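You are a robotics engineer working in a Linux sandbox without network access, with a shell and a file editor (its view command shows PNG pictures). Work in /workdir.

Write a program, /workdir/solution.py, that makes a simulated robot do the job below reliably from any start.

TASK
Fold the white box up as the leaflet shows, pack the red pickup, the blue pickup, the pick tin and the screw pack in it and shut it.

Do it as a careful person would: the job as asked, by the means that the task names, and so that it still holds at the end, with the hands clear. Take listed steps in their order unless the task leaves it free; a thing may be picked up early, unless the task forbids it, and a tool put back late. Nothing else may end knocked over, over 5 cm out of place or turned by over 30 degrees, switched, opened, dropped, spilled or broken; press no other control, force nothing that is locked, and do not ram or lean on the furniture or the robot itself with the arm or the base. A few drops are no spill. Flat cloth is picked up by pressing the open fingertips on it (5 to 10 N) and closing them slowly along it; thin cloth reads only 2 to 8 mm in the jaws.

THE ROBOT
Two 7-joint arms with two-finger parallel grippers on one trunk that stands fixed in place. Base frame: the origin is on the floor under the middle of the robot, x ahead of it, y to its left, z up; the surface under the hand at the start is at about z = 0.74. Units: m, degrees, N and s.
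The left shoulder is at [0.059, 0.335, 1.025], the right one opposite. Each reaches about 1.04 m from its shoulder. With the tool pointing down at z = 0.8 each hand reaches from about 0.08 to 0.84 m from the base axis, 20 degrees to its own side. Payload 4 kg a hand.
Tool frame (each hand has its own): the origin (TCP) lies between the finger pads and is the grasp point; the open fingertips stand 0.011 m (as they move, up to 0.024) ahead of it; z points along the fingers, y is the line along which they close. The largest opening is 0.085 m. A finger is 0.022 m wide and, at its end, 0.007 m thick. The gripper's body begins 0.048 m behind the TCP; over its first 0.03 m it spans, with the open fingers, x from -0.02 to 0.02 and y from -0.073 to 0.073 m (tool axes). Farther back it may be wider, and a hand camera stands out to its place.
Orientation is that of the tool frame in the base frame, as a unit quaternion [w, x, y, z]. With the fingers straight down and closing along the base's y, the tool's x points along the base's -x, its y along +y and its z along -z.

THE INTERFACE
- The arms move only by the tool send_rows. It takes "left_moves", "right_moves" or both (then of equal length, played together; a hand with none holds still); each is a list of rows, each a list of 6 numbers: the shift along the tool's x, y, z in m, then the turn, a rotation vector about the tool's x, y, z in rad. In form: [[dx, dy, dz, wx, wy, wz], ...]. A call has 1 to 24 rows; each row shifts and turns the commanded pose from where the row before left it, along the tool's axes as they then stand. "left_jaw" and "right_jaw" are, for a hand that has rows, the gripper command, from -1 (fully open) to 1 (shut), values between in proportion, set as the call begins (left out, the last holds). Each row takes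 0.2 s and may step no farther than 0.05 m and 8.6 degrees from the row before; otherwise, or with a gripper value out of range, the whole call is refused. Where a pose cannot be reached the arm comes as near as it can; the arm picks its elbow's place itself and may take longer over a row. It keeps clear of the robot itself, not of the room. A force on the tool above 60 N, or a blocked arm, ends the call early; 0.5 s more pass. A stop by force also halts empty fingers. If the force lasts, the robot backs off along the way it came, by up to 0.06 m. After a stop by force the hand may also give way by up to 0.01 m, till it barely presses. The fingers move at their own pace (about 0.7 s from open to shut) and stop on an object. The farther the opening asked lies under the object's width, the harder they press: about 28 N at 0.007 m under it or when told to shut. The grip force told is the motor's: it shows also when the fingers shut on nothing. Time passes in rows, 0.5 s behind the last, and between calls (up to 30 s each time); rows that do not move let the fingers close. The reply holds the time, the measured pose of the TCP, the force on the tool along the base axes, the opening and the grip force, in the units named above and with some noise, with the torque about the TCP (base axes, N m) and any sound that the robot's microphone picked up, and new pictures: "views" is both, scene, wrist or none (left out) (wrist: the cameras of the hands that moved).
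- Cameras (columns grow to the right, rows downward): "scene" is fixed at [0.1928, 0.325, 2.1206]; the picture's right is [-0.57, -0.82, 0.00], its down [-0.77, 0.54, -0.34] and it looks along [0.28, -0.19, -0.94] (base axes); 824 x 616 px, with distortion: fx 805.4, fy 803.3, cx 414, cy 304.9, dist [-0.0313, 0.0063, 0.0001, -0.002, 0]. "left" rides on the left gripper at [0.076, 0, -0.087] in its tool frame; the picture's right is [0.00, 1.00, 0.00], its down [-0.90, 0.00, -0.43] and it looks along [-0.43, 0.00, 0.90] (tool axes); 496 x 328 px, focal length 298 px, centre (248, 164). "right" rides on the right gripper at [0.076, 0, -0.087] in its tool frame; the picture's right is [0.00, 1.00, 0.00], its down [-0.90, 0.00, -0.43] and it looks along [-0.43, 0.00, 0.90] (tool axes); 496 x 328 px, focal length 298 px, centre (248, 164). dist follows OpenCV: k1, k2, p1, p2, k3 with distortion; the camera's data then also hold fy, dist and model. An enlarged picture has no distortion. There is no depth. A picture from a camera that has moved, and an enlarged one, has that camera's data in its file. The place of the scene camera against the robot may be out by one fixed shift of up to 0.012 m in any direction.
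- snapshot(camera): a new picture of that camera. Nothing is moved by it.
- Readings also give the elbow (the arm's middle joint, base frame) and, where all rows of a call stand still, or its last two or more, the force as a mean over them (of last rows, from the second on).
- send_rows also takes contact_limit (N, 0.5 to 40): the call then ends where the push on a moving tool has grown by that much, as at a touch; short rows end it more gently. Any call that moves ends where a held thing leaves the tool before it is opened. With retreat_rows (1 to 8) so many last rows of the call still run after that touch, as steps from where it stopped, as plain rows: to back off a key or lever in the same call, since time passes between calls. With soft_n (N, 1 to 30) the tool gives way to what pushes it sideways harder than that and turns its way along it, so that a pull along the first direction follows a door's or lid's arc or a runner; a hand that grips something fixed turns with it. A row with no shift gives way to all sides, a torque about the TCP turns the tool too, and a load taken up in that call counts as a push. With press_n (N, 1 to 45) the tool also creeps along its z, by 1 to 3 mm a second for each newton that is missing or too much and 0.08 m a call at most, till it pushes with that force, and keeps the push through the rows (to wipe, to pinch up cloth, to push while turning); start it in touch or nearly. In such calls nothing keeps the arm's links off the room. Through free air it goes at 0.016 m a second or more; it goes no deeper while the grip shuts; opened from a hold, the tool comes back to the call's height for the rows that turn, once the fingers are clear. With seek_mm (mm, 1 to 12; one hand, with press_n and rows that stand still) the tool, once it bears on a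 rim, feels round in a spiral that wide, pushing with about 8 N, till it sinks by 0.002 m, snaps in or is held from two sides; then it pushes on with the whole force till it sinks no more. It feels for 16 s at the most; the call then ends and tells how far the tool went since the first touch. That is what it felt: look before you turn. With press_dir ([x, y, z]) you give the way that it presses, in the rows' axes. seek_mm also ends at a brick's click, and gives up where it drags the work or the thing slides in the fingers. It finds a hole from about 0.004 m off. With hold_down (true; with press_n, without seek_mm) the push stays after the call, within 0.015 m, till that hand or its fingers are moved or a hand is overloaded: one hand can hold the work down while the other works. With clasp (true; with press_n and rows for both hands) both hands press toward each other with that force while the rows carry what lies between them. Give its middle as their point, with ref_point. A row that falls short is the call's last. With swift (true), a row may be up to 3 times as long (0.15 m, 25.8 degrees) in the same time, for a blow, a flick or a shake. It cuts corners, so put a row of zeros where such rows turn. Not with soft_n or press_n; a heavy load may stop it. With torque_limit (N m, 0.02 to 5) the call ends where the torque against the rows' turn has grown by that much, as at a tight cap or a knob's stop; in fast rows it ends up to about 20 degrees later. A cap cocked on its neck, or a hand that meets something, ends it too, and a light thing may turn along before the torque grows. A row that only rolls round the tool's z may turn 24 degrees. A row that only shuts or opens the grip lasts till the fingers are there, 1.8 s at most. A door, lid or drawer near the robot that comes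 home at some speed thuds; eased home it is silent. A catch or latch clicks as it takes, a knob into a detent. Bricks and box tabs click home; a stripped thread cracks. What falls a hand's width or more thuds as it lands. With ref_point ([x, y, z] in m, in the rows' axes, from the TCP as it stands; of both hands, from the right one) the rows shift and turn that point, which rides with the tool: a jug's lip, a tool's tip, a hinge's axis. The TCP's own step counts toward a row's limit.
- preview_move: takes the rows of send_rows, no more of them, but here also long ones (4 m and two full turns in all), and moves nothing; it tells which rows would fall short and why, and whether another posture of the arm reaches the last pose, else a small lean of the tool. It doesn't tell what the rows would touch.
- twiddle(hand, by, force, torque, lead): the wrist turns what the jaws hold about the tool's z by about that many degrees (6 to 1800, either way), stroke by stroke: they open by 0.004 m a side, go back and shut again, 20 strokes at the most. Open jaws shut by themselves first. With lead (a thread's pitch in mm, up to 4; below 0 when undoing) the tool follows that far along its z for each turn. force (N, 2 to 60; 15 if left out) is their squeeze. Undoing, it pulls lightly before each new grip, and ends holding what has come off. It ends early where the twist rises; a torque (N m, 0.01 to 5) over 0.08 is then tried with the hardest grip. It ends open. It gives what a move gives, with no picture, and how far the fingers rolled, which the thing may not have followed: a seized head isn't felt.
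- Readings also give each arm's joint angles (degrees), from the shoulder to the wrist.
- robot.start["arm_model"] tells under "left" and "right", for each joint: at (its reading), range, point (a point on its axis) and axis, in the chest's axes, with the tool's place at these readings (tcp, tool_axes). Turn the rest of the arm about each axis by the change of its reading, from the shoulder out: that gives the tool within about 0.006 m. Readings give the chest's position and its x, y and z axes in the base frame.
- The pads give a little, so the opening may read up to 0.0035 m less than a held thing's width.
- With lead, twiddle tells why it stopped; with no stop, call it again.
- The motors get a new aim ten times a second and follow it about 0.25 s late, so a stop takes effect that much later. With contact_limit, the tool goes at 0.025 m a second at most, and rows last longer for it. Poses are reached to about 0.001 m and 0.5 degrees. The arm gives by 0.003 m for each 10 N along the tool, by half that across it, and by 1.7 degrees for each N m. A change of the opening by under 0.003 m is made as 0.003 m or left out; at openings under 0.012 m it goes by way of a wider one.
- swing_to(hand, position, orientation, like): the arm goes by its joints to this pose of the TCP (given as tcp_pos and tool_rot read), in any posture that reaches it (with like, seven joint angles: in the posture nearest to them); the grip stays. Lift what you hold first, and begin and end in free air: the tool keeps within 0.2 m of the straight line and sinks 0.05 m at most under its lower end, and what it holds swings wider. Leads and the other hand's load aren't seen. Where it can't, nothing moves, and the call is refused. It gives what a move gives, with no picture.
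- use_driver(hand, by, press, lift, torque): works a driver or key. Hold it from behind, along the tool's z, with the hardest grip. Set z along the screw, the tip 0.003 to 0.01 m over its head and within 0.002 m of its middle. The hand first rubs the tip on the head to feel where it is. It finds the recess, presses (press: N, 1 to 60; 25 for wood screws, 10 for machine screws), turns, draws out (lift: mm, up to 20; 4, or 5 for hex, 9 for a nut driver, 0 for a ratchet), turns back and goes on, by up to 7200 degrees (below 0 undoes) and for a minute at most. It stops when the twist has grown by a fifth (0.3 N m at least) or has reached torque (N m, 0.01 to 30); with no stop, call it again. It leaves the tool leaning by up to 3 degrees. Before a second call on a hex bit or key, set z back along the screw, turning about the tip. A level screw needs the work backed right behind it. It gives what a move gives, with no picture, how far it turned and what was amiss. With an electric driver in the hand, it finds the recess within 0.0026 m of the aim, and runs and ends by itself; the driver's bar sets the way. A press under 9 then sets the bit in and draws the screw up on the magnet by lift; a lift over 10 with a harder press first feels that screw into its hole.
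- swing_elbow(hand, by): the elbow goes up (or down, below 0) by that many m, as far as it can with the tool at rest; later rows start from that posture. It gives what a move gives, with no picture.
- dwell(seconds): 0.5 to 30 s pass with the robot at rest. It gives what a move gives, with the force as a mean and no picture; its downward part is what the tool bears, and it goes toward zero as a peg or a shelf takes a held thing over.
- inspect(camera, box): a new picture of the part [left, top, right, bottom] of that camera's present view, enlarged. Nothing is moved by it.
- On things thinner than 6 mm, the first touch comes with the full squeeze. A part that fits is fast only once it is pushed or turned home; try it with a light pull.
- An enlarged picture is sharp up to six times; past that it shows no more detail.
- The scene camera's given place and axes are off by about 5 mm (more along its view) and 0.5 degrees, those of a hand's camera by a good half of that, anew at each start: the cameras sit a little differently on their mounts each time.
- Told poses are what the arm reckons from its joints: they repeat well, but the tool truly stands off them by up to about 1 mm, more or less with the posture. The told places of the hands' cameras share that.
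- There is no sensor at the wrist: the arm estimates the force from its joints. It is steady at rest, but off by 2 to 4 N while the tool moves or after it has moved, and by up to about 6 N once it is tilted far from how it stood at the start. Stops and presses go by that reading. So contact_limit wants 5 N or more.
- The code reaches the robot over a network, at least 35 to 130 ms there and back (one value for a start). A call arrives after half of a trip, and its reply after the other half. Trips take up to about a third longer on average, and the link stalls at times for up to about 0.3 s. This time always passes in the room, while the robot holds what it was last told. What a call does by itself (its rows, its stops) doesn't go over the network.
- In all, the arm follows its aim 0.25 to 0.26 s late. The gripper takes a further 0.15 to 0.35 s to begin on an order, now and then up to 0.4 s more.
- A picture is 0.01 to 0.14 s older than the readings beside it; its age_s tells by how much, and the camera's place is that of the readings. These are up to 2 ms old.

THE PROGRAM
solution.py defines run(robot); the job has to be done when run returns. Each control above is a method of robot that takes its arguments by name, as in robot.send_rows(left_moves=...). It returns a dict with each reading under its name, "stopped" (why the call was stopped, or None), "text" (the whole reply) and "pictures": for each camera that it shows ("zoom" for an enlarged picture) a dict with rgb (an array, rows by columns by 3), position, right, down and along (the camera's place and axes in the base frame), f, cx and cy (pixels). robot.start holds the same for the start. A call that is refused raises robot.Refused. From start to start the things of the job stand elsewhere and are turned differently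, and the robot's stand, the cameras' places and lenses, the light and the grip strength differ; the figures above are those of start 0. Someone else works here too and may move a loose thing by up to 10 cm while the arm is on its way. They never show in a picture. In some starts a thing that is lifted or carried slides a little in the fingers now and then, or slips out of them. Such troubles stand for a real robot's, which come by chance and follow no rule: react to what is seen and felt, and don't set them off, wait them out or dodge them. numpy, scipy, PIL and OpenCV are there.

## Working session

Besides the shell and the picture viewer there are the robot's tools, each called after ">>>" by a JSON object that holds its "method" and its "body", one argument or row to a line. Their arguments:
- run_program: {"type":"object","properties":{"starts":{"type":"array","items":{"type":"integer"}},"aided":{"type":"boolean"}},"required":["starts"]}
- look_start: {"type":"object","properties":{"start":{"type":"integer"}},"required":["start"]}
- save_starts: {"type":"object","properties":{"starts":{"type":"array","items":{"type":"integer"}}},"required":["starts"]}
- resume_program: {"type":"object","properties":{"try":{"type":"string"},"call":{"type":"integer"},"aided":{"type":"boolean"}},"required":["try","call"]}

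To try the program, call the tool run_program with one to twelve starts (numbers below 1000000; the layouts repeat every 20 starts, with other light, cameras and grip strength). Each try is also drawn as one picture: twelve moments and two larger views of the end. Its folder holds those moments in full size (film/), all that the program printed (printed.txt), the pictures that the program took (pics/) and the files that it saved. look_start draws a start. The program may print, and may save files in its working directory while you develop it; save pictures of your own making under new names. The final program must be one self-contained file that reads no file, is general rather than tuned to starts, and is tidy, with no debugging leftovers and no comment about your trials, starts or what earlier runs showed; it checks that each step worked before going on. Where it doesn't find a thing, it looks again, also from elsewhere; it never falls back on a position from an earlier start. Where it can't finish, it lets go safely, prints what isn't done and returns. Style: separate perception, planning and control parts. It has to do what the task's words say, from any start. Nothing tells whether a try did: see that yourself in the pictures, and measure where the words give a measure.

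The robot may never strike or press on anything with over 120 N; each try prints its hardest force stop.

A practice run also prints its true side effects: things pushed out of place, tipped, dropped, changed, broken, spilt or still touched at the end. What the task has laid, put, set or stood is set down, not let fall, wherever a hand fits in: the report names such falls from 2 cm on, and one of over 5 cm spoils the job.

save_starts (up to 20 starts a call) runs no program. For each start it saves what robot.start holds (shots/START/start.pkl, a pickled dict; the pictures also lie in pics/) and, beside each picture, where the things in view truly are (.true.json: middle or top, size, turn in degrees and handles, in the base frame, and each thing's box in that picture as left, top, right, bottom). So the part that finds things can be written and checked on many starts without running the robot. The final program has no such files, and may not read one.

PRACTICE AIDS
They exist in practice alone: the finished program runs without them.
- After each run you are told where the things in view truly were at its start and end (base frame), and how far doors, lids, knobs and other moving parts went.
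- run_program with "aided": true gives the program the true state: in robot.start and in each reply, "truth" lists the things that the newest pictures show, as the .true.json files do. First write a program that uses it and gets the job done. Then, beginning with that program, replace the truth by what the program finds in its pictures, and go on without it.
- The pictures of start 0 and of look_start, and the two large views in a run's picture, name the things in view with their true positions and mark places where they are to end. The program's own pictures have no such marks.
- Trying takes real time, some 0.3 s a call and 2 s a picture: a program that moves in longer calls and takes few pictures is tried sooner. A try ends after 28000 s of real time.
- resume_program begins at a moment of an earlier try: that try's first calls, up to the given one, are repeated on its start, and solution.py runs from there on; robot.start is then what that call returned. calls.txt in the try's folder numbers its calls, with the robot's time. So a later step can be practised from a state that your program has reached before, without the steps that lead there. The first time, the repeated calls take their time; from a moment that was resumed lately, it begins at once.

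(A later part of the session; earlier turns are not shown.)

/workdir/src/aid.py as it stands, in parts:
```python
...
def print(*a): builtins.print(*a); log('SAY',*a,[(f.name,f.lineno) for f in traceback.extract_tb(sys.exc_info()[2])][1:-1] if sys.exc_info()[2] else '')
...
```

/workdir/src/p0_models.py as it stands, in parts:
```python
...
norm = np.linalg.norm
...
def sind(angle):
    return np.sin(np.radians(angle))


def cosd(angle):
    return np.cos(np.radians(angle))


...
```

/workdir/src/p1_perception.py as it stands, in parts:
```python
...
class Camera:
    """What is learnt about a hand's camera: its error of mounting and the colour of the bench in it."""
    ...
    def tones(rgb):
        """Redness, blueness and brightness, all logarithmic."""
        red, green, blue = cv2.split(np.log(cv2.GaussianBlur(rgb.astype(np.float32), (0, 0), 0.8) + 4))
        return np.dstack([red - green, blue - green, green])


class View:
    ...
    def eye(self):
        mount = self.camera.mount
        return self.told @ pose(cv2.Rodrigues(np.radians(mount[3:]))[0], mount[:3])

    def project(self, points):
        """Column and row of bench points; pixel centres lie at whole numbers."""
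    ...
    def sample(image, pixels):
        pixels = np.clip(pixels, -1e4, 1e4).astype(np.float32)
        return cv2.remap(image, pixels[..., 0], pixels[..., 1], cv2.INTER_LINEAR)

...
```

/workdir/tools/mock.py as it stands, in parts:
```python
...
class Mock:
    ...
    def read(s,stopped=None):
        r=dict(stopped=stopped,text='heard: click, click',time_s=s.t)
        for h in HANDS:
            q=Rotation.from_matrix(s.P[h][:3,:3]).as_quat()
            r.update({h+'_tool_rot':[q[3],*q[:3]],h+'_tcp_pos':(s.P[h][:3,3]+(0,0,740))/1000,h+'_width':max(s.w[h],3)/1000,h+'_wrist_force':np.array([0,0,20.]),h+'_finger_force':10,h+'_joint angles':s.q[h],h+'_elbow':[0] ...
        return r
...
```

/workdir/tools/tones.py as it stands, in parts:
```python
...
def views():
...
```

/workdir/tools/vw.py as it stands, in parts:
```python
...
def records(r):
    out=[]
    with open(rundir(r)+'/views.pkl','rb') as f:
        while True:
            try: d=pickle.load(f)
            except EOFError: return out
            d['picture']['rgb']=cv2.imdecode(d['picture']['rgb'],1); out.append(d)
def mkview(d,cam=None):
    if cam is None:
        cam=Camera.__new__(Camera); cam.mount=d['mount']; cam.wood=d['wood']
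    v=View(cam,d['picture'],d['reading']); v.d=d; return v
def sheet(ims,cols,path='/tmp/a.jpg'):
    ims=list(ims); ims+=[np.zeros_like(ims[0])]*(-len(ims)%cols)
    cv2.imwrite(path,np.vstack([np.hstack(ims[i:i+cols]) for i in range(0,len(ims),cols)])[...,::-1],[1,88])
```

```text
truly, at the start (base frame, m): white box middle [0.509, 0.165, 0.741], turned 20.0 degrees; red pickup middle [0.753, -0.116, 0.75], turned 92.0 degrees; white box inside top [0.508, 0.166, 0.743], turned 20.0 degrees; blue pickup middle [0.561, -0.058, 0.75], turned 159.0 degrees; pick tin middle [0.666, -0.041, 0.749], turned -124.0 degrees; screw pack middle [0.486, -0.172, 0.749], turned -156.0 degrees; white box right back ear middle [0.579, 0.296, 0.741], turned to 0.0 degrees (shut 90.0, open 0.0); white box back wall middle [0.475, 0.26, 0.741], turned to -0.0 degrees (shut 90.0, open 0.0); white box right lid wing middle [0.536, 0.386, 0.741], turned to 0.0 degrees (shut 90.0, open 0.0); white box lid middle [0.442, 0.349, 0.741], turned to -0.0 degrees (shut 90.0, open 0.0); white box right side middle [0.613, 0.202, 0.741], turned to 0.0 degrees (shut 90.0, open 0.0); cream dome knob middle [0.51, -0.225, 0.749], turned 90.0 degrees; white box left back ear middle [0.371, 0.222, 0.741], turned to 0.0 degrees (shut 90.0, open 0.0); control pot middle [0.489, -0.291, 0.756], turned -82.0 degrees; white box lid flap middle [0.412, 0.435, 0.741], turned to 0.0 degrees (shut 90.0, open 0.0); cream dome knob middle [0.58, -0.225, 0.749], turned 90.0 degrees
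truly, at the end (base frame, m): white box middle [0.473, 0.128, 0.741], turned 0.0 degrees; white box inside top [0.473, 0.13, 0.743], turned 0.0 degrees; blue pickup middle [0.441, 0.102, 0.753], turned 180.0 degrees; pick tin middle [0.518, 0.163, 0.752], turned -63.0 degrees; white box wall top middle [0.473, 0.055, 0.79], turned to 79.1 degrees (shut 90.0, open 0.0); white box front wall middle [0.473, 0.052, 0.766], turned to 89.5 degrees (shut 90.0, open 0.0); white box inner wall middle [0.473, 0.059, 0.767], turned to 99.9 degrees (shut 90.0, open 0.0); white box lid flap middle [0.473, 0.063, 0.768], turned to 86.5 degrees (shut 90.0, open 0.0); white box lid middle [0.472, 0.136, 0.789], turned to 93.2 degrees (shut 90.0, open 0.0); white box left lid wing middle [0.39, 0.132, 0.77], turned to 87.8 degrees (shut 90.0, open 0.0); white box right lid wing middle [0.555, 0.133, 0.77], turned to 87.7 degrees (shut 90.0, open 0.0); white box left side middle [0.386, 0.128, 0.766], turned to 89.8 degrees (shut 90.0, open 0.0); white box right side middle [0.559, 0.129, 0.766], turned to 89.3 degrees (shut 90.0, open 0.0); cream dome knob middle [0.58, -0.225, 0.749], turned 90.0 degrees; white box back wall middle [0.472, 0.206, 0.766], turned to 87.4 degrees (shut 90.0, open 0.0); white box left back ear middle [0.413, 0.202, 0.766], turned to 89.4 degrees (shut 90.0, open 0.0)
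truly, parts that move: white box right back ear turns from 90 (shut) to 0 (open) degrees: 0 at the start, -4.6 to 145.5 on the way, 89.6 at the end; white box back wall turns from 90 (shut) to 0 (open) degrees: -0 at the start, -1.4 to 90.5 on the way, 87.4 at the end; white box right lid wing turns from 90 (shut) to 0 (open) degrees: 0 at the start, -0.3 to 102.6 on the way, 87.7 at the end; white box lid turns from 90 (shut) to 0 (open) degrees: -0 at the start, -0.5 to 93.2 on the way, 93.2 at the end; white box right side turns from 90 (shut) to 0 (open) degrees: 0 at the start, 0 to 136.7 on the way, 89.3 at the end; white box left back ear turns from 90 (shut) to 0 (open) degrees: 0 at the start, 0 to 146.2 on the way, 89.4 at the end; white box lid flap turns from 90 (shut) to 0 (open) degrees: 0 at the start, -1.3 to 107 on the way, 86.5 at the end; white box left lid wing turns from 90 (shut) to 0 (open) degrees: 0 at the start, 0 to 103.8 on the way, 87.8 at the end
DONE

start 36: the program ran to its end; ended at 808 s after 393 calls; force stops 0; side effects: none; picture: runs/069_start36/film.png
truly, at the start (base frame, m): white box middle [0.452, 0.087, 0.741], turned -7.0 degrees; red pickup middle [0.404, -0.241, 0.75], turned 117.0 degrees; white box inside top [0.453, 0.089, 0.743], turned -7.0 degrees; blue pickup middle [0.626, -0.144, 0.75], turned 111.0 degrees; pick tin middle [0.508, -0.267, 0.749], turned 6.0 degrees; screw pack middle [0.676, -0.25, 0.749], turned 130.0 degrees; cream dome knob middle [0.53, -0.375, 0.749], turned 90.0 degrees; cream dome knob middle [0.6, -0.375, 0.749], turned 90.0 degrees; cream dome knob middle [0.46, -0.375, 0.749], turned 90.0 degrees; control pot middle [0.509, -0.438, 0.756], turned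 -102.0 degrees; white box right back ear middle [0.574, 0.174, 0.741], turned to 0.0 degrees (shut 90.0, open 0.0); control pot middle [0.579, -0.44, 0.756], turned -85.0 degrees; white box right side middle [0.562, 0.074, 0.741], turned to 0.0 degrees (shut 90.0, open 0.0); white box back wall middle [0.464, 0.187, 0.741], turned to -0.0 degrees (shut 90.0, open 0.0); control pot middle [0.439, -0.441, 0.756], turned -82.0 degrees; jack socket middle [0.645, -0.44, 0.755], turned -96.0 degrees
truly, at the end (base frame, m): white box middle [0.465, 0.051, 0.741], turned -1.0 degrees; red pickup middle [0.436, 0.082, 0.753], turned 179.0 degrees; white box inside top [0.465, 0.053, 0.743], turned -1.0 degrees; blue pickup middle [0.432, 0.024, 0.753], turned 179.0 degrees; white box wall top middle [0.464, -0.023, 0.79], turned to 79.1 degrees (shut 90.0, open 0.0); white box front wall middle [0.464, -0.026, 0.766], turned to 89.5 degrees (shut 90.0, open 0.0); white box lid flap middle [0.464, -0.014, 0.772], turned to 87.6 degrees (shut 90.0, open 0.0); white box inner wall middle [0.464, -0.019, 0.767], turned to 99.9 degrees (shut 90.0, open 0.0); white box lid middle [0.465, 0.058, 0.79], turned to 91.9 degrees (shut 90.0, open 0.0); white box left lid wing middle [0.382, 0.056, 0.772], turned to 87.8 degrees (shut 90.0, open 0.0); white box left side middle [0.378, 0.052, 0.766], turned to 89.8 degrees (shut 90.0, open 0.0); white box right lid wing middle [0.548, 0.054, 0.772], turned to 87.6 degrees (shut 90.0, open 0.0); white box right side middle [0.552, 0.05, 0.766], turned to 89.1 degrees (shut 90.0, open 0.0); white box back wall middle [0.465, 0.129, 0.766], turned to 87.3 degrees (shut 90.0, open 0.0); white box left back ear middle [0.406, 0.125, 0.766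], turned to 89.4 degrees (shut 90.0, open 0.0); white box right back ear middle [0.525, 0.124, 0.766], turned to 89.5 degrees (shut 90.0, open 0.0)
truly, parts that move: white box right back ear turns from 90 (shut) to 0 (open) degrees: 0 at the start, -4.1 to 144.5 on the way, 89.5 at the end; white box right side turns from 90 (shut) to 0 (open) degrees: 0 at the start, 0 to 136.5 on the way, 89.1 at the end; white box back wall turns from 90 (shut) to 0 (open) degrees: -0 at the start, -1.2 to 90.5 on the way, 87.3 at the end; white box left lid wing turns from 90 (shut) to 0 (open) degrees: 0 at the start, -0.1 to 103.1 on the way, 87.8 at the end; white box left back ear turns from 90 (shut) to 0 (open) degrees: 0 at the start, -0.1 to 144.8 on the way, 89.4 at the end; white box lid turns from 90 (shut) to 0 (open) degrees: 0 at the start, -0.8 to 91.9 on the way, 91.9 at the end; white box inner wall turns from 90 (shut) to 0 (open) degrees: 0 at the start, 0 to 113.1 on the way, 99.9 at the end; white box wall top turns from 90 (shut) to 0 (open) degrees: -0 at the start, -0 to 85.2 on the way, 79.1 at the end
DONE

start 37: the program ran to its end; ended at 809 s after 382 calls; force stops 0; side effects: none; picture: runs/069_start37/film.png
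truly, at the start (base frame, m): white box middle [0.511, 0.097, 0.741], turned 23.0 degrees; red pickup middle [0.434, -0.125, 0.75], turned -154.0 degrees; white box inside top [0.51, 0.099, 0.743], turned 23.0 degrees; blue pickup middle [0.685, -0.156, 0.75], turned -119.0 degrees; pick tin middle [0.595, -0.142, 0.749], turned -152.0 degrees; screw pack middle [0.511, -0.214, 0.749], turned -134.0 degrees; white box back wall middle [0.471, 0.19, 0.741], turned to -0.0 degrees (shut 90.0, open 0.0); white box right back ear middle [0.573, 0.233, 0.741], turned to 0.0 degrees (shut 90.0, open 0.0); white box right side middle [0.613, 0.141, 0.741], turned to 0.0 degrees (shut 90.0, open 0.0); cream dome knob middle [0.51, -0.275, 0.749], turned 90.0 degrees; control pot middle [0.489, -0.341, 0.756], turned -82.0 degrees; control pot middle [0.559, -0.338, 0.756], turned -102.0 degrees; cream dome knob middle [0.58, -0.275, 0.749], turned 90.0 degrees; white box lid middle [0.434, 0.278, 0.741], turned to -0.0 degrees (shut 90.0, open 0.0); white box left back ear middle [0.37, 0.146, 0.741], turned to 0.0 degrees (shut 90.0, open 0.0); white box left side middle [0.409, 0.054, 0.741], turned to 0.0 degrees (shut 90.0, open 0.0)
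truly, at the end (base frame, m): white box middle [0.476, 0.119, 0.741], turned 1.0 degrees; red pickup middle [0.446, 0.151, 0.753], turned 1.0 degrees; white box inside top [0.476, 0.121, 0.743], turned 1.0 degrees; blue pickup middle [0.445, 0.095, 0.753], turned 0.0 degrees; pick tin middle [0.523, 0.156, 0.752], turned -92.0 degrees; white box wall top middle [0.477, 0.046, 0.79], turned to 78.7 degrees (shut 90.0, open 0.0); white box front wall middle [0.477, 0.042, 0.766], turned to 89.5 degrees (shut 90.0, open 0.0); white box lid flap middle [0.477, 0.054, 0.772], turned to 87.5 degrees (shut 90.0, open 0.0); white box inner wall middle [0.477, 0.049, 0.767], turned to 100.3 degrees (shut 90.0, open 0.0); white box lid middle [0.476, 0.126, 0.79], turned to 92.0 degrees (shut 90.0, open 0.0); white box left lid wing middle [0.394, 0.122, 0.772], turned to 87.8 degrees (shut 90.0, open 0.0); white box right lid wing middle [0.559, 0.124, 0.772], turned to 87.6 degrees (shut 90.0, open 0.0); white box left side middle [0.39, 0.118, 0.766], turned to 89.9 degrees (shut 90.0, open 0.0); white box right side middle [0.563, 0.12, 0.766], turned to 89.1 degrees (shut 90.0, open 0.0); cream dome knob middle [0.51, -0.275, 0.749], turned 90.0 degrees; white box back wall middle [0.476, 0.197, 0.766], turned to 87.3 degrees (shut 90.0, open 0.0)
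truly, parts that move: white box back wall turns from 90 (shut) to 0 (open) degrees: -0 at the start, -1.3 to 90.2 on the way, 87.3 at the end; white box right back ear turns from 90 (shut) to 0 (open) degrees: 0 at the start, -4.8 to 144.7 on the way, 89.5 at the end; white box right side turns from 90 (shut) to 0 (open) degrees: 0 at the start, 0 to 136.8 on the way, 89.1 at the end; white box lid turns from 90 (shut) to 0 (open) degrees: -0 at the start, -0.7 to 92 on the way, 92 at the end; white box left back ear turns from 90 (shut) to 0 (open) degrees: 0 at the start, -0.1 to 143.1 on the way, 89.4 at the end; white box left side turns from 90 (shut) to 0 (open) degrees: 0 at the start, 0 to 134.2 on the way, 89.9 at the end; white box left lid wing turns from 90 (shut) to 0 (open) degrees: 0 at the start, -0.5 to 103.8 on the way, 87.8 at the end; white box lid flap turns from 90 (shut) to 0 (open) degrees: 0 at the start, -0.6 to 106.9 on the way, 87.5 at the end
DONE

start 38: the program ran to its end; ended at 816 s after 383 calls; force stops 0; side effects: none; picture: runs/069_start38/film.png
truly, at the start (base frame, m): white box middle [0.379, 0.129, 0.741], turned 3.0 degrees; red pickup middle [0.281, -0.121, 0.75], turned 131.0 degrees; white box inside top [0.379, 0.131, 0.743], turned 3.0 degrees; blue pickup middle [0.324, -0.251, 0.75], turned -91.0 degrees; pick tin middle [0.583, -0.21, 0.749], turned 43.0 degrees; screw pack middle [0.471, -0.182, 0.749], turned 174.0 degrees; box leaflet middle [0.622, 0.109, 0.873], turned -90.0 degrees; jack socket middle [0.545, -0.39, 0.755], turned -96.0 degrees; control pot middle [0.479, -0.39, 0.756], turned -85.0 degrees; cream dome knob middle [0.5, -0.325, 0.749], turned 90.0 degrees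; white box right side middle [0.49, 0.134, 0.741], turned to 0.0 degrees (shut 90.0, open 0.0); cream dome knob middle [0.43, -0.325, 0.749], turned 90.0 degrees; control pot middle [0.409, -0.388, 0.756], turned -102.0 degrees; white box right back ear middle [0.485, 0.234, 0.741], turned to 0.0 degrees (shut 90.0, open 0.0); white box right front ear middle [0.494, 0.031, 0.741], turned to -0.0 degrees (shut 90.0, open 0.0); cream dome knob middle [0.36, -0.325, 0.749], turned 90.0 degrees
truly, at the end (base frame, m): white box middle [0.399, 0.048, 0.741], turned -1.0 degrees; red pickup middle [0.37, 0.078, 0.753], turned 179.0 degrees; white box inside top [0.399, 0.049, 0.743], turned -1.0 degrees; blue pickup middle [0.368, 0.023, 0.753], turned -1.0 degrees; pick tin middle [0.446, 0.082, 0.752], turned 102.0 degrees; screw pack middle [0.448, 0.02, 0.752], turned -91.0 degrees; white box wall top middle [0.398, -0.026, 0.79], turned to 79.5 degrees (shut 90.0, open 0.0); white box front wall middle [0.398, -0.029, 0.766], turned to 89.5 degrees (shut 90.0, open 0.0); white box lid flap middle [0.398, -0.017, 0.771], turned to 87.3 degrees (shut 90.0, open 0.0); white box inner wall middle [0.398, -0.022, 0.767], turned to 99.5 degrees (shut 90.0, open 0.0); white box lid middle [0.399, 0.055, 0.79], turned to 92.3 degrees (shut 90.0, open 0.0); white box left lid wing middle [0.316, 0.053, 0.772], turned to 87.8 degrees (shut 90.0, open 0.0); white box right lid wing middle [0.481, 0.051, 0.772], turned to 87.6 degrees (shut 90.0, open 0.0); white box left side middle [0.312, 0.049, 0.766], turned to 89.8 degrees (shut 90.0, open 0.0); white box right side middle [0.486, 0.047, 0.766], turned to 89.1 degrees (shut 90.0, open 0.0); cream dome knob middle [0.43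, -0.325, 0.749], turned 90.0 degrees
truly, parts that move: white box right side turns from 90 (shut) to 0 (open) degrees: 0 at the start, 0 to 137.6 on the way, 89.1 at the end; white box right back ear turns from 90 (shut) to 0 (open) degrees: 0 at the start, -6.3 to 144.3 on the way, 89.5 at the end; white box right front ear turns from 90 (shut) to 0 (open) degrees: -0 at the start, -6.3 to 137 on the way, 89.6 at the end; white box back wall turns from 90 (shut) to 0 (open) degrees: -0 at the start, -1.3 to 90.4 on the way, 87.3 at the end; white box lid turns from 90 (shut) to 0 (open) degrees: 0 at the start, -0.8 to 92.3 on the way, 92.3 at the end; white box right lid wing turns from 90 (shut) to 0 (open) degrees: 0 at the start, 0 to 103.5 on the way, 87.6 at the end; white box inner wall turns from 90 (shut) to 0 (open) degrees: 0 at the start, 0 to 113.8 on the way, 99.5 at the end; white box left back ear turns from 90 (shut) to 0 (open) degrees: 0 at the start, -6.6 to 145.1 on the way, 89.4 at the end
Trouble while trying to raise the back wall and fold the wings and the tuck flap: the left hand has no hold on the lid.
DONE

start 39: the program ran to its end; ended at 798 s after 376 calls; force stops 0; side effects: none; picture: runs/069_start39/film.png
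truly, at the start (base frame, m): white box middle [0.453, 0.208, 0.741], turned 16.0 degrees; red pickup middle [0.325, -0.202, 0.75], turned 153.0 degrees; white box inside top [0.453, 0.21, 0.743], turned 16.0 degrees; blue pickup middle [0.71, -0.092, 0.75], turned -160.0 degrees; pick tin middle [0.464, -0.043, 0.749], turned 15.0 degrees; screw pack middle [0.483, -0.128, 0.749], turned -32.0 degrees; white box right side middle [0.56, 0.239, 0.741], turned to 0.0 degrees (shut 90.0, open 0.0); white box back wall middle [0.425, 0.305, 0.741], turned to -0.0 degrees (shut 90.0, open 0.0); white box front wall middle [0.481, 0.112, 0.741], turned to -0.0 degrees (shut 90.0, open 0.0); white box right back ear middle [0.532, 0.335, 0.741], turned to 0.0 degrees (shut 90.0, open 0.0); box leaflet middle [0.721, 0.228, 0.873], turned -85.0 degrees; white box right front ear middle [0.588, 0.141, 0.741], turned to -0.0 degrees (shut 90.0, open 0.0); white box wall top middle [0.489, 0.085, 0.741], turned to -0.0 degrees (shut 90.0, open 0.0); white box left side middle [0.347, 0.178, 0.741], turned to 0.0 degrees (shut 90.0, open 0.0); cream dome knob middle [0.48, -0.225, 0.749], turned 90.0 degrees; cream dome knob middle [0.55, -0.225, 0.749], turned 90.0 degrees
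truly, at the end (base frame, m): white box middle [0.453, 0.119, 0.741], turned 0.0 degrees; white box inside top [0.453, 0.121, 0.743], turned 0.0 degrees; blue pickup middle [0.422, 0.093, 0.753], turned 0.0 degrees; pick tin middle [0.498, 0.153, 0.752], turned 76.0 degrees; screw pack middle [0.503, 0.096, 0.752], turned -89.0 degrees; white box wall top middle [0.453, 0.046, 0.79], turned to 80.2 degrees (shut 90.0, open 0.0); white box front wall middle [0.453, 0.042, 0.766], turned to 89.5 degrees (shut 90.0, open 0.0); white box lid flap middle [0.453, 0.054, 0.772], turned to 87.5 degrees (shut 90.0, open 0.0); white box inner wall middle [0.453, 0.049, 0.767], turned to 98.8 degrees (shut 90.0, open 0.0); white box lid middle [0.453, 0.126, 0.79], turned to 92.0 degrees (shut 90.0, open 0.0); cream dome knob middle [0.48, -0.225, 0.749], turned 90.0 degrees; white box right lid wing middle [0.536, 0.124, 0.772], turned to 87.6 degrees (shut 90.0, open 0.0); cream dome knob middle [0.41, -0.225, 0.749], turned 90.0 degrees; white box left lid wing middle [0.37, 0.123, 0.772], turned to 87.7 degrees (shut 90.0, open 0.0); white box right side middle [0.54, 0.12, 0.766], turned to 89.1 degrees (shut 90.0, open 0.0); white box left side middle [0.366, 0.119, 0.766], turned to 89.6 degrees (shut 90.0, open 0.0)
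truly, parts that move: white box right side turns from 90 (shut) to 0 (open) degrees: 0 at the start, 0 to 137.9 on the way, 89.1 at the end; white box back wall turns from 90 (shut) to 0 (open) degrees: -0 at the start, -1.4 to 90.4 on the way, 87.3 at the end; white box front wall turns from 90 (shut) to 0 (open) degrees: -0 at the start, -0 to 90.5 on the way, 89.5 at the end; white box right back ear turns from 90 (shut) to 0 (open) degrees: 0 at the start, -7 to 146.8 on the way, 89.5 at the end; white box right front ear turns from 90 (shut) to 0 (open) degrees: -0 at the start, -7.1 to 133.6 on the way, 89.6 at the end; white box wall top turns from 90 (shut) to 0 (open) degrees: -0 at the start, -0 to 94 on the way, 80.2 at the end; white box left side turns from 90 (shut) to 0 (open) degrees: 0 at the start, 0 to 135.7 on the way, 89.6 at the end; white box left back ear turns from 90 (shut) to 0 (open) degrees: 0 at the start, -2.7 to 147 on the way, 89.4 at the end
DONE

start 40: the program ran to its end; ended at 927 s after 456 calls; force stops 0; side effects: none; picture: runs/069_start40/film.png
truly, at the start (base frame, m): white box middle [0.558, 0.232, 0.741], turned -12.0 degrees; red pickup middle [0.457, -0.095, 0.75], turned -103.0 degrees; white box inside top [0.558, 0.234, 0.743], turned -12.0 degrees; blue pickup middle [0.612, -0.009, 0.75], turned -60.0 degrees; pick tin middle [0.552, -0.117, 0.749], turned 26.0 degrees; screw pack middle [0.803, -0.082, 0.749], turned -120.0 degrees; white box front wall middle [0.537, 0.133, 0.741], turned to -0.0 degrees (shut 90.0, open 0.0); white box wall top middle [0.531, 0.107, 0.741], turned to -0.0 degrees (shut 90.0, open 0.0); white box left front ear middle [0.428, 0.155, 0.741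], turned to -0.0 degrees (shut 90.0, open 0.0); white box left side middle [0.449, 0.255, 0.741], turned to 0.0 degrees (shut 90.0, open 0.0); white box inner wall middle [0.525, 0.08, 0.741], turned to 0.0 degrees (shut 90.0, open 0.0); cream dome knob middle [0.51, -0.225, 0.749], turned 90.0 degrees; control pot middle [0.489, -0.291, 0.756], turned -82.0 degrees; cream dome knob middle [0.58, -0.225, 0.749], turned 90.0 degrees; control pot middle [0.559, -0.288, 0.756], turned -102.0 degrees; white box right front ear middle [0.644, 0.109, 0.741], turned to -0.0 degrees (shut 90.0, open 0.0)
truly, at the end (base frame, m): white box middle [0.491, 0.118, 0.741], turned 0.0 degrees; red pickup middle [0.463, 0.15, 0.753], turned 0.0 degrees; white box inside top [0.491, 0.12, 0.743], turned 0.0 degrees; blue pickup middle [0.461, 0.094, 0.753], turned 0.0 degrees; pick tin middle [0.539, 0.153, 0.752], turned 84.0 degrees; white box wall top middle [0.492, 0.045, 0.79], turned to 80.5 degrees (shut 90.0, open 0.0); white box front wall middle [0.492, 0.041, 0.766], turned to 89.5 degrees (shut 90.0, open 0.0); white box inner wall middle [0.492, 0.049, 0.767], turned to 98.5 degrees (shut 90.0, open 0.0); white box lid flap middle [0.492, 0.053, 0.77], turned to 87.0 degrees (shut 90.0, open 0.0); white box lid middle [0.491, 0.125, 0.79], turned to 92.6 degrees (shut 90.0, open 0.0); cream dome knob middle [0.51, -0.225, 0.749], turned 90.0 degrees; white box left lid wing middle [0.409, 0.122, 0.771], turned to 87.8 degrees (shut 90.0, open 0.0); white box right lid wing middle [0.574, 0.123, 0.771], turned to 87.6 degrees (shut 90.0, open 0.0); white box left side middle [0.405, 0.118, 0.766], turned to 89.8 degrees (shut 90.0, open 0.0); white box right side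 middle [0.578, 0.119, 0.766], turned to 89.2 degrees (shut 90.0, open 0.0); control pot middle [0.489, -0.291, 0.756], turned -82.0 degrees
truly, parts that move: white box front wall turns from 90 (shut) to 0 (open) degrees: -0 at the start, -0 to 90.4 on the way, 89.5 at the end; white box wall top turns from 90 (shut) to 0 (open) degrees: -0 at the start, -0 to 97.2 on the way, 80.5 at the end; white box left front ear turns from 90 (shut) to 0 (open) degrees: -0 at the start, -0.1 to 134.9 on the way, 89.6 at the end; white box left side turns from 90 (shut) to 0 (open) degrees: 0 at the start, 0 to 134.2 on the way, 89.8 at the end; white box inner wall turns from 90 (shut) to 0 (open) degrees: 0 at the start, 0 to 110.3 on the way, 98.5 at the end; white box right front ear turns from 90 (shut) to 0 (open) degrees: -0 at the start, -5.9 to 134.3 on the way, 89.6 at the end; white box left back ear turns from 90 (shut) to 0 (open) degrees: 0 at the start, -0.1 to 146.1 on the way, 89.4 at the end; white box back wall turns from 90 (shut) to 0 (open) degrees: -0 at the start, -1.3 to 90.5 on the way, 87.4 at the end
DONE

start 41: the program ran to its end; ended at 768 s after 375 calls; force stops 0; side effects: none; picture: runs/069_start41/film.png
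truly, at the start (base frame, m): white box middle [0.449, 0.265, 0.741], turned 1.0 degrees; red pickup middle [0.398, -0.108, 0.75], turned 76.0 degrees; white box inside top [0.449, 0.267, 0.743], turned 1.0 degrees; blue pickup middle [0.393, 0.034, 0.75], turned 104.0 degrees; pick tin middle [0.692, -0.027, 0.749], turned 80.0 degrees; screw pack middle [0.517, -0.022, 0.749], turned 7.0 degrees; cream dome knob middle [0.53, -0.175, 0.749], turned 90.0 degrees; cream dome knob middle [0.6, -0.175, 0.749], turned 90.0 degrees; cream dome knob middle [0.46, -0.175, 0.749], turned 90.0 degrees; control pot middle [0.509, -0.239, 0.756], turned -102.0 degrees; control pot middle [0.579, -0.241, 0.756], turned -85.0 degrees; control pot middle [0.439, -0.241, 0.756], turned -82.0 degrees; jack socket middle [0.645, -0.24, 0.755], turned -96.0 degrees; white box back wall middle [0.447, 0.366, 0.741], turned to -0.0 degrees (shut 90.0, open 0.0); white box right side middle [0.56, 0.268, 0.741], turned to 0.0 degrees (shut 90.0, open 0.0); white box front wall middle [0.452, 0.164, 0.741], turned to -0.0 degrees (shut 90.0, open 0.0)
truly, at the end (base frame, m): white box middle [0.467, 0.127, 0.741], turned -1.0 degrees; red pickup middle [0.437, 0.157, 0.753], turned 179.0 degrees; white box inside top [0.467, 0.129, 0.743], turned -1.0 degrees; blue pickup middle [0.434, 0.102, 0.753], turned 179.0 degrees; pick tin middle [0.512, 0.159, 0.752], turned 139.0 degrees; screw pack middle [0.515, 0.098, 0.752], turned 89.0 degrees; white box wall top middle [0.466, 0.054, 0.79], turned to 79.4 degrees (shut 90.0, open 0.0); white box front wall middle [0.466, 0.05, 0.766], turned to 89.5 degrees (shut 90.0, open 0.0); white box lid flap middle [0.466, 0.062, 0.772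], turned to 87.6 degrees (shut 90.0, open 0.0); white box inner wall middle [0.466, 0.058, 0.767], turned to 99.6 degrees (shut 90.0, open 0.0); cream dome knob middle [0.46, -0.175, 0.749], turned 90.0 degrees; cream dome knob middle [0.53, -0.175, 0.749], turned 90.0 degrees; white box lid middle [0.467, 0.134, 0.79], turned to 91.9 degrees (shut 90.0, open 0.0); white box left lid wing middle [0.384, 0.133, 0.772], turned to 87.8 degrees (shut 90.0, open 0.0); white box right lid wing middle [0.55, 0.13, 0.772], turned to 87.6 degrees (shut 90.0, open 0.0); white box left side middle [0.38, 0.129, 0.766], turned to 89.9 degrees (shut 90.0, open 0.0)
truly, parts that move: white box back wall turns from 90 (shut) to 0 (open) degrees: -0 at the start, -1.4 to 90.4 on the way, 87.3 at the end; white box right side turns from 90 (shut) to 0 (open) degrees: 0 at the start, 0 to 138.6 on the way, 88.7 at the end; white box front wall turns from 90 (shut) to 0 (open) degrees: -0 at the start, -0 to 90.5 on the way, 89.5 at the end; white box inner wall turns from 90 (shut) to 0 (open) degrees: 0 at the start, 0 to 110.8 on the way, 99.6 at the end; white box left side turns from 90 (shut) to 0 (open) degrees: 0 at the start, 0 to 135.4 on the way, 89.9 at the end; white box left front ear turns from 90 (shut) to 0 (open) degrees: -0 at the start, -2 to 132.1 on the way, 89.6 at the end; white box wall top turns from 90 (shut) to 0 (open) degrees: -0 at the start, -0 to 97.3 on the way, 79.4 at the end; white box left back ear turns from 90 (shut) to 0 (open) degrees: 0 at the start, -2 to 149.7 on the way, 89.4 at the end
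DONE

start 42: the program ran to its end; ended at 768 s after 416 calls; force stops 0; side effects: blue pickup was let fall 4 cm into its place; picture: runs/069_start42/film.png
truly, at the start (base frame, m): white box middle [0.504, 0.146, 0.741], turned -2.0 degrees; red pickup middle [0.416, -0.113, 0.75], turned 70.0 degrees; white box inside top [0.504, 0.147, 0.743], turned -2.0 degrees; blue pickup middle [0.518, -0.115, 0.75], turned 83.0 degrees; pick tin middle [0.604, -0.086, 0.749], turned -160.0 degrees; screw pack middle [0.676, -0.196, 0.749], turned 71.0 degrees; cream dome knob middle [0.51, -0.275, 0.749], turned 90.0 degrees; control pot middle [0.489, -0.341, 0.756], turned -82.0 degrees; cream dome knob middle [0.58, -0.275, 0.749], turned 90.0 degrees; control pot middle [0.559, -0.338, 0.756], turned -102.0 degrees; white box back wall middle [0.508, 0.246, 0.741], turned to -0.0 degrees (shut 90.0, open 0.0); white box left back ear middle [0.397, 0.25, 0.741], turned to 0.0 degrees (shut 90.0, open 0.0); cream dome knob middle [0.65, -0.275, 0.749], turned 90.0 degrees; white box lid middle [0.512, 0.342, 0.741], turned to 0.0 degrees (shut 90.0, open 0.0); control pot middle [0.629, -0.34, 0.756], turned -85.0 degrees; white box right back ear middle [0.618, 0.241, 0.741], turned to 0.0 degrees (shut 90.0, open 0.0)
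truly, at the end (base frame, m): white box middle [0.466, 0.121, 0.741], turned 0.0 degrees; red pickup middle [0.433, 0.151, 0.753], turned -179.0 degrees; white box inside top [0.466, 0.123, 0.743], turned 0.0 degrees; blue pickup middle [0.518, -0.105, 0.759], turned 118.0 degrees; pick tin middle [0.604, -0.086, 0.749], turned -160.0 degrees; screw pack middle [0.676, -0.196, 0.749], turned 71.0 degrees; white box lid flap middle [0.466, 0.341, 0.883], turned to 59.9 degrees (shut 90.0, open 0.0); white box left lid wing middle [0.374, 0.282, 0.832], turned to 57.8 degrees (shut 90.0, open 0.0); white box lid middle [0.466, 0.29, 0.818], turned to 0.3 degrees (shut 90.0, open 0.0); white box right lid wing middle [0.558, 0.282, 0.832], turned to 56.3 degrees (shut 90.0, open 0.0); cream dome knob middle [0.58, -0.275, 0.749], turned 90.0 degrees; cream dome knob middle [0.51, -0.275, 0.749], turned 90.0 degrees; white box back wall middle [0.466, 0.216, 0.757], turned to 39.6 degrees (shut 90.0, open 0.0); white box left back ear middle [0.407, 0.196, 0.765], turned to 86.5 degrees (shut 90.0, open 0.0); cream dome knob middle [0.65, -0.275, 0.749], turned 90.0 degrees; control pot middle [0.559, -0.338, 0.756], turned -102.0 degrees
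truly, parts that move: white box back wall turns from 90 (shut) to 0 (open) degrees: -0 at the start, -1.4 to 87.1 on the way, 39.6 at the end; white box left back ear turns from 90 (shut) to 0 (open) degrees: 0 at the start, 0 to 149.1 on the way, 86.5 at the end; white box lid turns from 90 (shut) to 0 (open) degrees: 0 at the start, -0.8 to 11 on the way, 0.3 at the end; white box right back ear turns from 90 (shut) to 0 (open) degrees: 0 at the start, -6.6 to 144 on the way, 84.5 at the end; white box left side turns from 90 (shut) to 0 (open) degrees: 0 at the start, 0 to 134.1 on the way, 90 at the end; white box left lid wing turns from 90 (shut) to 0 (open) degrees: 0 at the start, 0 to 103.8 on the way, 57.8 at the end; white box inner wall turns from 90 (shut) to 0 (open) degrees: 0 at the start, 0 to 109.6 on the way, 98.8 at the end; white box wall top turns from 90 (shut) to 0 (open) degrees: -0 at the start, -0 to 97.4 on the way, 80.3 at the end
Trouble while trying to pack the things: the blue pickup is not to be seen.
Trouble while trying to pack the things: the blue pickup is not to be seen.
Trouble while trying to pack the things: the blue pickup is not to be seen.
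FAIL 7 Trouble('the robot could not pack the things')

start 43: the program ran to its end; ended at 791 s after 376 calls; force stops 0; side effects: none; picture: runs/069_start43/film.png
truly, at the start (base frame, m): white box middle [0.508, 0.177, 0.741], turned 19.0 degrees; red pickup middle [0.423, -0.225, 0.75], turned 80.0 degrees; white box inside top [0.507, 0.179, 0.743], turned 19.0 degrees; blue pickup middle [0.439, -0.124, 0.75], turned 17.0 degrees; pick tin middle [0.535, -0.248, 0.749], turned -123.0 degrees; screw pack middle [0.547, -0.089, 0.749], turned 134.0 degrees; cream dome knob middle [0.51, -0.325, 0.749], turned 90.0 degrees; white box left side middle [0.403, 0.141, 0.741], turned to 0.0 degrees (shut 90.0, open 0.0); cream dome knob middle [0.58, -0.325, 0.749], turned 90.0 degrees; white box left front ear middle [0.437, 0.044, 0.741], turned to -0.0 degrees (shut 90.0, open 0.0); white box front wall middle [0.541, 0.082, 0.741], turned to -0.0 degrees (shut 90.0, open 0.0); control pot middle [0.489, -0.391, 0.756], turned -82.0 degrees; white box wall top middle [0.55, 0.056, 0.741], turned to -0.0 degrees (shut 90.0, open 0.0); white box left back ear middle [0.371, 0.236, 0.741], turned to 0.0 degrees (shut 90.0, open 0.0); control pot middle [0.559, -0.388, 0.756], turned -102.0 degrees; cream dome knob middle [0.65, -0.325, 0.749], turned 90.0 degrees
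truly, at the end (base frame, m): white box middle [0.472, 0.108, 0.741], turned -1.0 degrees; white box inside top [0.472, 0.11, 0.743], turned -1.0 degrees; blue pickup middle [0.44, 0.084, 0.753], turned 179.0 degrees; screw pack middle [0.521, 0.078, 0.752], turned 89.0 degrees; white box wall top middle [0.471, 0.034, 0.79], turned to 78.7 degrees (shut 90.0, open 0.0); white box front wall middle [0.471, 0.031, 0.766], turned to 89.5 degrees (shut 90.0, open 0.0); white box lid flap middle [0.471, 0.043, 0.772], turned to 87.5 degrees (shut 90.0, open 0.0); white box inner wall middle [0.471, 0.038, 0.767], turned to 100.3 degrees (shut 90.0, open 0.0); white box lid middle [0.472, 0.115, 0.79], turned to 92.0 degrees (shut 90.0, open 0.0); white box left lid wing middle [0.389, 0.113, 0.772], turned to 87.8 degrees (shut 90.0, open 0.0); white box right lid wing middle [0.555, 0.111, 0.772], turned to 87.6 degrees (shut 90.0, open 0.0); white box left side middle [0.385, 0.109, 0.766], turned to 89.8 degrees (shut 90.0, open 0.0); white box right side middle [0.559, 0.107, 0.766], turned to 89.1 degrees (shut 90.0, open 0.0); white box back wall middle [0.473, 0.186, 0.766], turned to 87.3 degrees (shut 90.0, open 0.0); white box left back ear middle [0.414, 0.182, 0.766], turned to 89.4 degrees (shut 90.0, open 0.0); white box right back ear middle [0.533, 0.18, 0.766], turned to 89.5 degrees (shut 90.0, open 0.0)
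truly, parts that move: white box left side turns from 90 (shut) to 0 (open) degrees: 0 at the start, 0 to 135.4 on the way, 89.8 at the end; white box left front ear turns from 90 (shut) to 0 (open) degrees: -0 at the start, -2.1 to 135.4 on the way, 89.6 at the end; white box front wall turns from 90 (shut) to 0 (open) degrees: -0 at the start, -0 to 90.5 on the way, 89.5 at the end; white box wall top turns from 90 (shut) to 0 (open) degrees: -0 at the start, -0 to 83.9 on the way, 78.7 at the end; white box left back ear turns from 90 (shut) to 0 (open) degrees: 0 at the start, -2.1 to 144.2 on the way, 89.4 at the end; white box back wall turns from 90 (shut) to 0 (open) degrees: -0 at the start, -1.4 to 90.5 on the way, 87.3 at the end; white box left lid wing turns from 90 (shut) to 0 (open) degrees: 0 at the start, -0.2 to 103.5 on the way, 87.8 at the end; white box lid turns from 90 (shut) to 0 (open) degrees: -0 at the start, -0.6 to 92 on the way, 92 at the end
DONE
```

```bash
cd /workdir; ./ps 069.42 | sed -n '/STEP 7/,$p' | sed -n '6,30p' | cut -c1-130; echo; python3 tools/sides.py 069; ./ps 069.38 | sed -n '/STEP 6/,/SAY/p' | cut -c1-150; grep -l "held thing" runs/069*/log.txt | xargs grep -E "(carry|lift).*held thing" | cut -c1-100; grep -c "search" runs/069*/log.txt
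```

```text
261 sight:1726 r [413 -111 80] e[-2 1 1] F[-2 0 0] w85 
264 lift:1747 r [413 -113 35] e[-2 0 1] F[-2 -1 0] w60 
265 lift:1748 r [413 -113 5] e[-2 0 1] F[-1 -0 2] w60 
266 lift:1749 r [413 -113 6] e[-2 0 2] F[-2 -1 4] w38 g19 
267 lift:1750 r [413 -113 37] e[-2 0 1] F[-3 -1 -2] w38 g20 
268 carry:1767 r [433 150 74] e[-1 -0 2] F[-1 -2 -1] w38 g20 
269 carry:1769 r [432 151 34] e[-2 1 2] F[-1 -1 -2] w38 g19 
270 carry:1770 r [433 150 9] e[-2 -0 2] F[-1 -2 -2] w38 g20 
271 carry:1775 r [433 150 10] e[-2 0 3] F[-1 -2 -0] w44 
272 carry:1776 r [433 150 95] e[-2 -0 3] F[-0 -1 -1] w44 
273 look_into_box:1818 r [-1 -30 169] e[-2 0 2] F[-1 0 -2] w85 
 FIT 275_look_into_box moved [0 -2 -0] err [-0 -2 0] true ns=90 fs=89 nfe=90 ffe=90 nbe=86 fr=90 top=80 in=99 fl=60 nw=58
 PLACED red pickup 4 [-4 1 -0]
276 sight:1726 r [516 -114 80] e[-2 -0 1] F[-2 -1 0] w85 
279 lift:1747 r [514 -117 35] e[-2 1 1] F[-2 -2 -0] w60 
280 lift:1748 r [514 -117 5] e[-3 1 1] F[-3 -0 2] w60 
281 lift:1749 r [515 -117 6] e[-2 0 2] F[-3 -0 1] w38 g20 
282 lift:1750 r [515 -116 38] e[-2 1 2] F[-2 0 -2] w38 g20 
283 carry:1767 r [499 -76 71] e[-1 -1 2] F[-2 -0 1] w33 STOP row 5 (right hand): the held thing left the tool; the commanded pose 
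284 carry:1775 r [499 -76 70] e[-1 -1 2] F[-2 -1 0] w44 
285 carry:1776 r [499 -76 95] e[-1 -1 3] F[-3 -1 -1] w44 
286 look_into_box:1818 r [1 -30 170] e[2 -0 3] F[-2 -0 -0] w85 
 FIT 288_look_into_box moved [-0 0 -0] err [-1 -1 0] true ns=90 fs=89 nfe=90 ffe=90 fr=90 top=80 in=99 fl=60 nw=58
289 look_into_box:1818 r [-48 9 170] e[2 0 3] F[-3 -0 -2] w85 
 FIT 291_look_into_box moved [0 0 0] err [-0 -1 -0] true ns=90 nfe=90 ffe=90 nbe=86 fr=90 top=80 in=99 bk=40 fl=60 nw=58

069_start32 n 20N 0>0>-2 | n 23N 0>0>-2 | n 21N 0>15>0 | n 21N 0>26>78 | f 22N 7>39>79 | FR -13N top=53 in=17 > fr=43 top=26
069_start33 n 20N 0>23>80 | f 23N 8>41>80 | FR -15N top=55 in=16 > fr=43 top=27
069_start34 n 17N 0>23>78 | f 24N 9>41>80 | FR -12N top=54 in=17 > fr=43 top=26
069_start35 n 16N 0>0>-3 | n 18N 0>20>76 | f 22N 9>40>79 | FR -16N top=55 in=16 > fr=43 top=27
069_start36 n 20N 0>24>77 | f 17N 7>38>79 | FR -14N top=56 in=15 > fr=45 top=23
069_start37 n 20N 0>21>77 | f 22N 8>41>79 | FR -15N top=54 in=18 > fr=47 top=22
069_start38 n 23N 0>24>80 | f 20N 5>36>79 | FR -15N top=54 in=16 > fr=44 top=25
069_start39 n 19N 0>23>79 | f 23N 7>38>80 | FR -15N top=53 in=18 > fr=43 top=26
069_start40 n 18N 0>0>2 | n 20N 0>26>78 | f 23N 10>41>79 | FR -15N top=57 in=15 > fr=43 top=26
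069_start41 n 19N 0>25>79 | f 25N 8>38>80 | FR -13N top=54 in=17 > fr=43 top=25
069_start42 n 20N 0>22>78 | f 23N 9>40>80 | FR -13N top=55 in=16 > fr=42 top=25
069_start43 n 21N 0>23>78 | f 21N 9>40>79 | FR -14N top=55 in=18 > fr=45 top=23
STEP 6 raise the back wall and fold the wings and the tuck flap call 199 t=468 real=487
200 pinch_lid:1696 r [-86 -11 36] e[0 -1 1] F[1 1 -0] w3 g25 
203 pinch_lid:1698 l [-107 246 86] e[-0 -0 -0] F[-1 -1 -0] w50 
204 pinch_lid:1699 l [-107 229 38] e[-1 -0 -1] F[-1 -1 0] w50 
205 pinch_lid:1701 l [-103 106 153] e[-0 -0 -0] F[-2 -1 0] w50 | r [-86 -6 29] e[0 -1 6] F[1 -4 14] w3 g25 
206 pinch_lid:1703 l [-104 105 154] e[-0 -0 0] F[-2 -1 0] w0 
SAY Trouble while trying to raise the back wall and fold the wings and the tuck flap: the left hand has no hold on the lid. [('fold_lid', 1664), ('ach
runs/069_start40/log.txt:49 carry:1769 r [647.7 -56.6 29.2] e[-0 -1 0] F[1 -0 -1] w33 s656 J-26,68,8
runs/069_start42/log.txt:283 carry:1767 r [499.2 -76.2 71.2] e[-1 -1 2] F[-2 -0 1] w33 s525 J-28,53,
runs/069_start32/log.txt:0
runs/069_start33/log.txt:0
runs/069_start34/log.txt:0
runs/069_start35/log.txt:0
runs/069_start36/log.txt:2
runs/069_start37/log.txt:1
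runs/069_start38/log.txt:0
runs/069_start39/log.txt:0
runs/069_start40/log.txt:2
runs/069_start41/log.txt:0
runs/069_start42/log.txt:23
runs/069_start43/log.txt:0
```

```bash
cd /workdir; cat tools/vw.py; python3 - <<'E'
import pickle,cv2,numpy as np
def recs(p):
    f=open(p,'rb')
    while True:
        try: yield pickle.load(f)
        except EOFError: return
R=[r for r in recs('runs/069_start42/views.pkl')]
print([r['tag'] for r in R][22:42])
sel=[r for r in R if int(r['tag'][:3])>=276][:9]
sel=[sel[0],sel[1],sel[4],sel[5]]
ims=[cv2.cvtColor(cv2.imdecode(r['picture']['rgb'],1),cv2.COLOR_RGB2BGR) for r in sel]
cv2.imwrite('/tmp/a.jpg',np.vstack([np.hstack(ims[:2]),np.hstack(ims[2:])]))
print(sel[2]['truth'].get('blue pickup'))
E
```

```text
"""helpers for offline work on saved views"""
import glob,pickle,sys,cv2,numpy as np
exec(''.join(open(f).read() for f in sorted(glob.glob('/workdir/src/p*.py'))))
np.set_printoptions(suppress=True,linewidth=200,precision=1)
def rundir(r):
    r,_,k=r.partition('.'); return sorted(glob.glob(f'/workdir/runs/{r}_start{k or "*"}'))[0]
def records(r):
    out=[]
    with open(rundir(r)+'/views.pkl','rb') as f:
        while True:
            try: d=pickle.load(f)
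            except EOFError: return out
            d['picture']['rgb']=cv2.imdecode(d['picture']['rgb'],1); out.append(d)
def mkview(d,cam=None):
    if cam is None:
        cam=Camera.__new__(Camera); cam.mount=d['mount']; cam.wood=d['wood']
    v=View(cam,d['picture'],d['reading']); v.d=d; return v
def sheet(ims,cols,path='/tmp/a.jpg'):
    ims=list(ims); ims+=[np.zeros_like(ims[0])]*(-len(ims)%cols)
    cv2.imwrite(path,np.vstack([np.hstack(ims[i:i+cols]) for i in range(0,len(ims),cols)])[...,::-1],[1,88])
['258_pack', '263_sight', '275_look_into_box', '278_sight', '288_look_into_box', '291_look_into_box', '294_look_into_box', '297_sight', '300_search', '303_search', '306_search', '309_search', '312_search', '315_search', '318_search', '326_take_stock', '331_pack', '336_sight', '339_search', '342_search']
{'name': 'blue pickup', 'centre': [0.518, -0.105, 0.759], 'size': [0.089, 0.038, 0.021], 'yaw': 118.0, 'tilt': 90, 'foot_top_z': [0.74, 0.778]}
```

View /tmp/a.jpg

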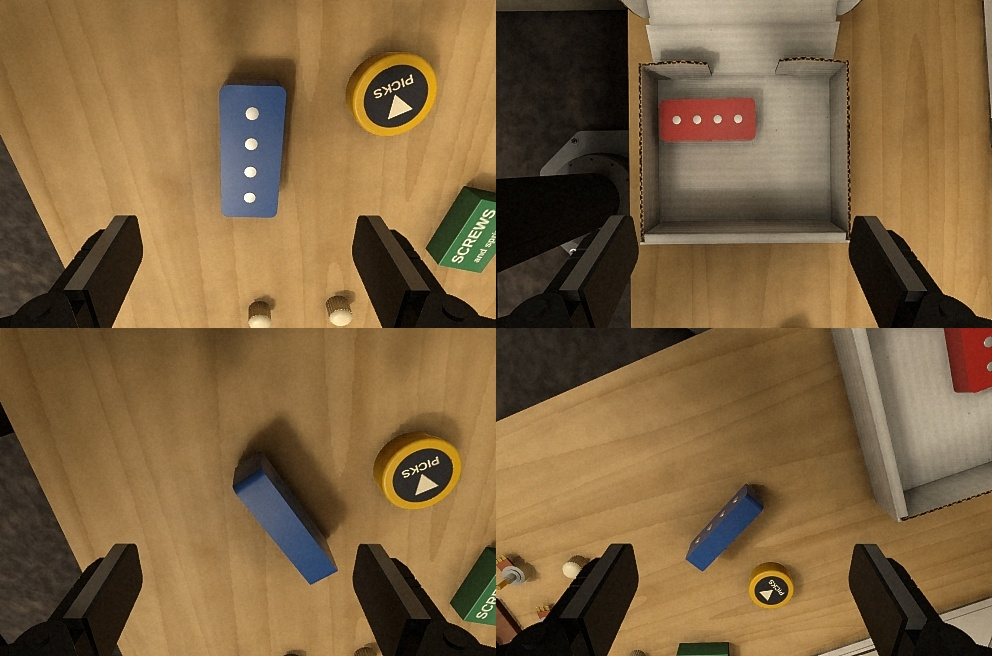

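```bash
cd /workdir; cat > tools/gold.py <<'E'
exec(open('/workdir/tools/vw.py').read())
import os
ims=[]
for d in sorted(glob.glob('runs/069_start*')):
    R=records('069.'+d.split('start')[1]); out=[]
    for r in R:
        t=r['truth'].get('pick tin')
        if not t or 'sight' not in r['tag']: continue
        v=mkview(r); c=np.array(t['centre'])*1000-(0,0,740)
        if norm(v.eye()[:3,3]-c)>230: continue
        a=np.arange(0,360,10); T=Camera.tones(v.picture['rgb'])-v.camera.wood
        def S(rad,z):
            px=v.project(np.c_[c[0]+rad*cosd(a),c[1]+rad*sind(a),np.full(36,z)]); ok=v.sample(v.clear,px[None])[0]>.99
            return v.sample(T.astype(np.float32),px[None])[0][ok]
        rim_=S(20.5,19); w=S(50,0)
        if len(rim_)>30: out.append(f"{np.percentile(rim_[:,1],[10,90]).round(2).tolist()} w{np.percentile(w[:,1],[10]).round(2).tolist()}"); 
        if len(rim_)>30 and len(out)==1:
            m=np.clip(-T[...,1]*255,0,255).astype(np.uint8); p=v.project(c).astype(int); x0,y0=np.clip(p-80,0,(496-160,328-160))
            ims.append(np.vstack([v.picture['rgb'][y0:y0+160,x0:x0+160],np.dstack([m]*3)[y0:y0+160,x0:x0+160]]))
    print(d[-2:],*out[:3])
sheet(ims,6)
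E
python3 tools/gold.py
```

```text
32 [-1.13, -0.32] w[-0.04]
33 [-0.85, 0.09] w[-0.08]
34 [-1.25, -0.46] w[-0.06]
35 [-1.17, -0.38] w[-0.07]
36 [-1.04, -0.22] w[-0.06]
37 [-1.32, -0.42] w[-0.04]
38 [-1.17, -0.54] w[-0.09]
39 [-1.02, -0.3] w[-0.09]
40 [-0.52, 0.11] w[0.01] [-1.19, -0.72] w[-0.03] [-0.53, -0.19] w[-0.01]
41 [-1.12, -0.36] w[-0.11]
42 [-1.33, -0.64] w[-0.05] [-1.44, -0.59] w[-0.08] [-1.36, -0.58] w[-0.08]
43 [-1.1, -0.22] w[-0.07]
```

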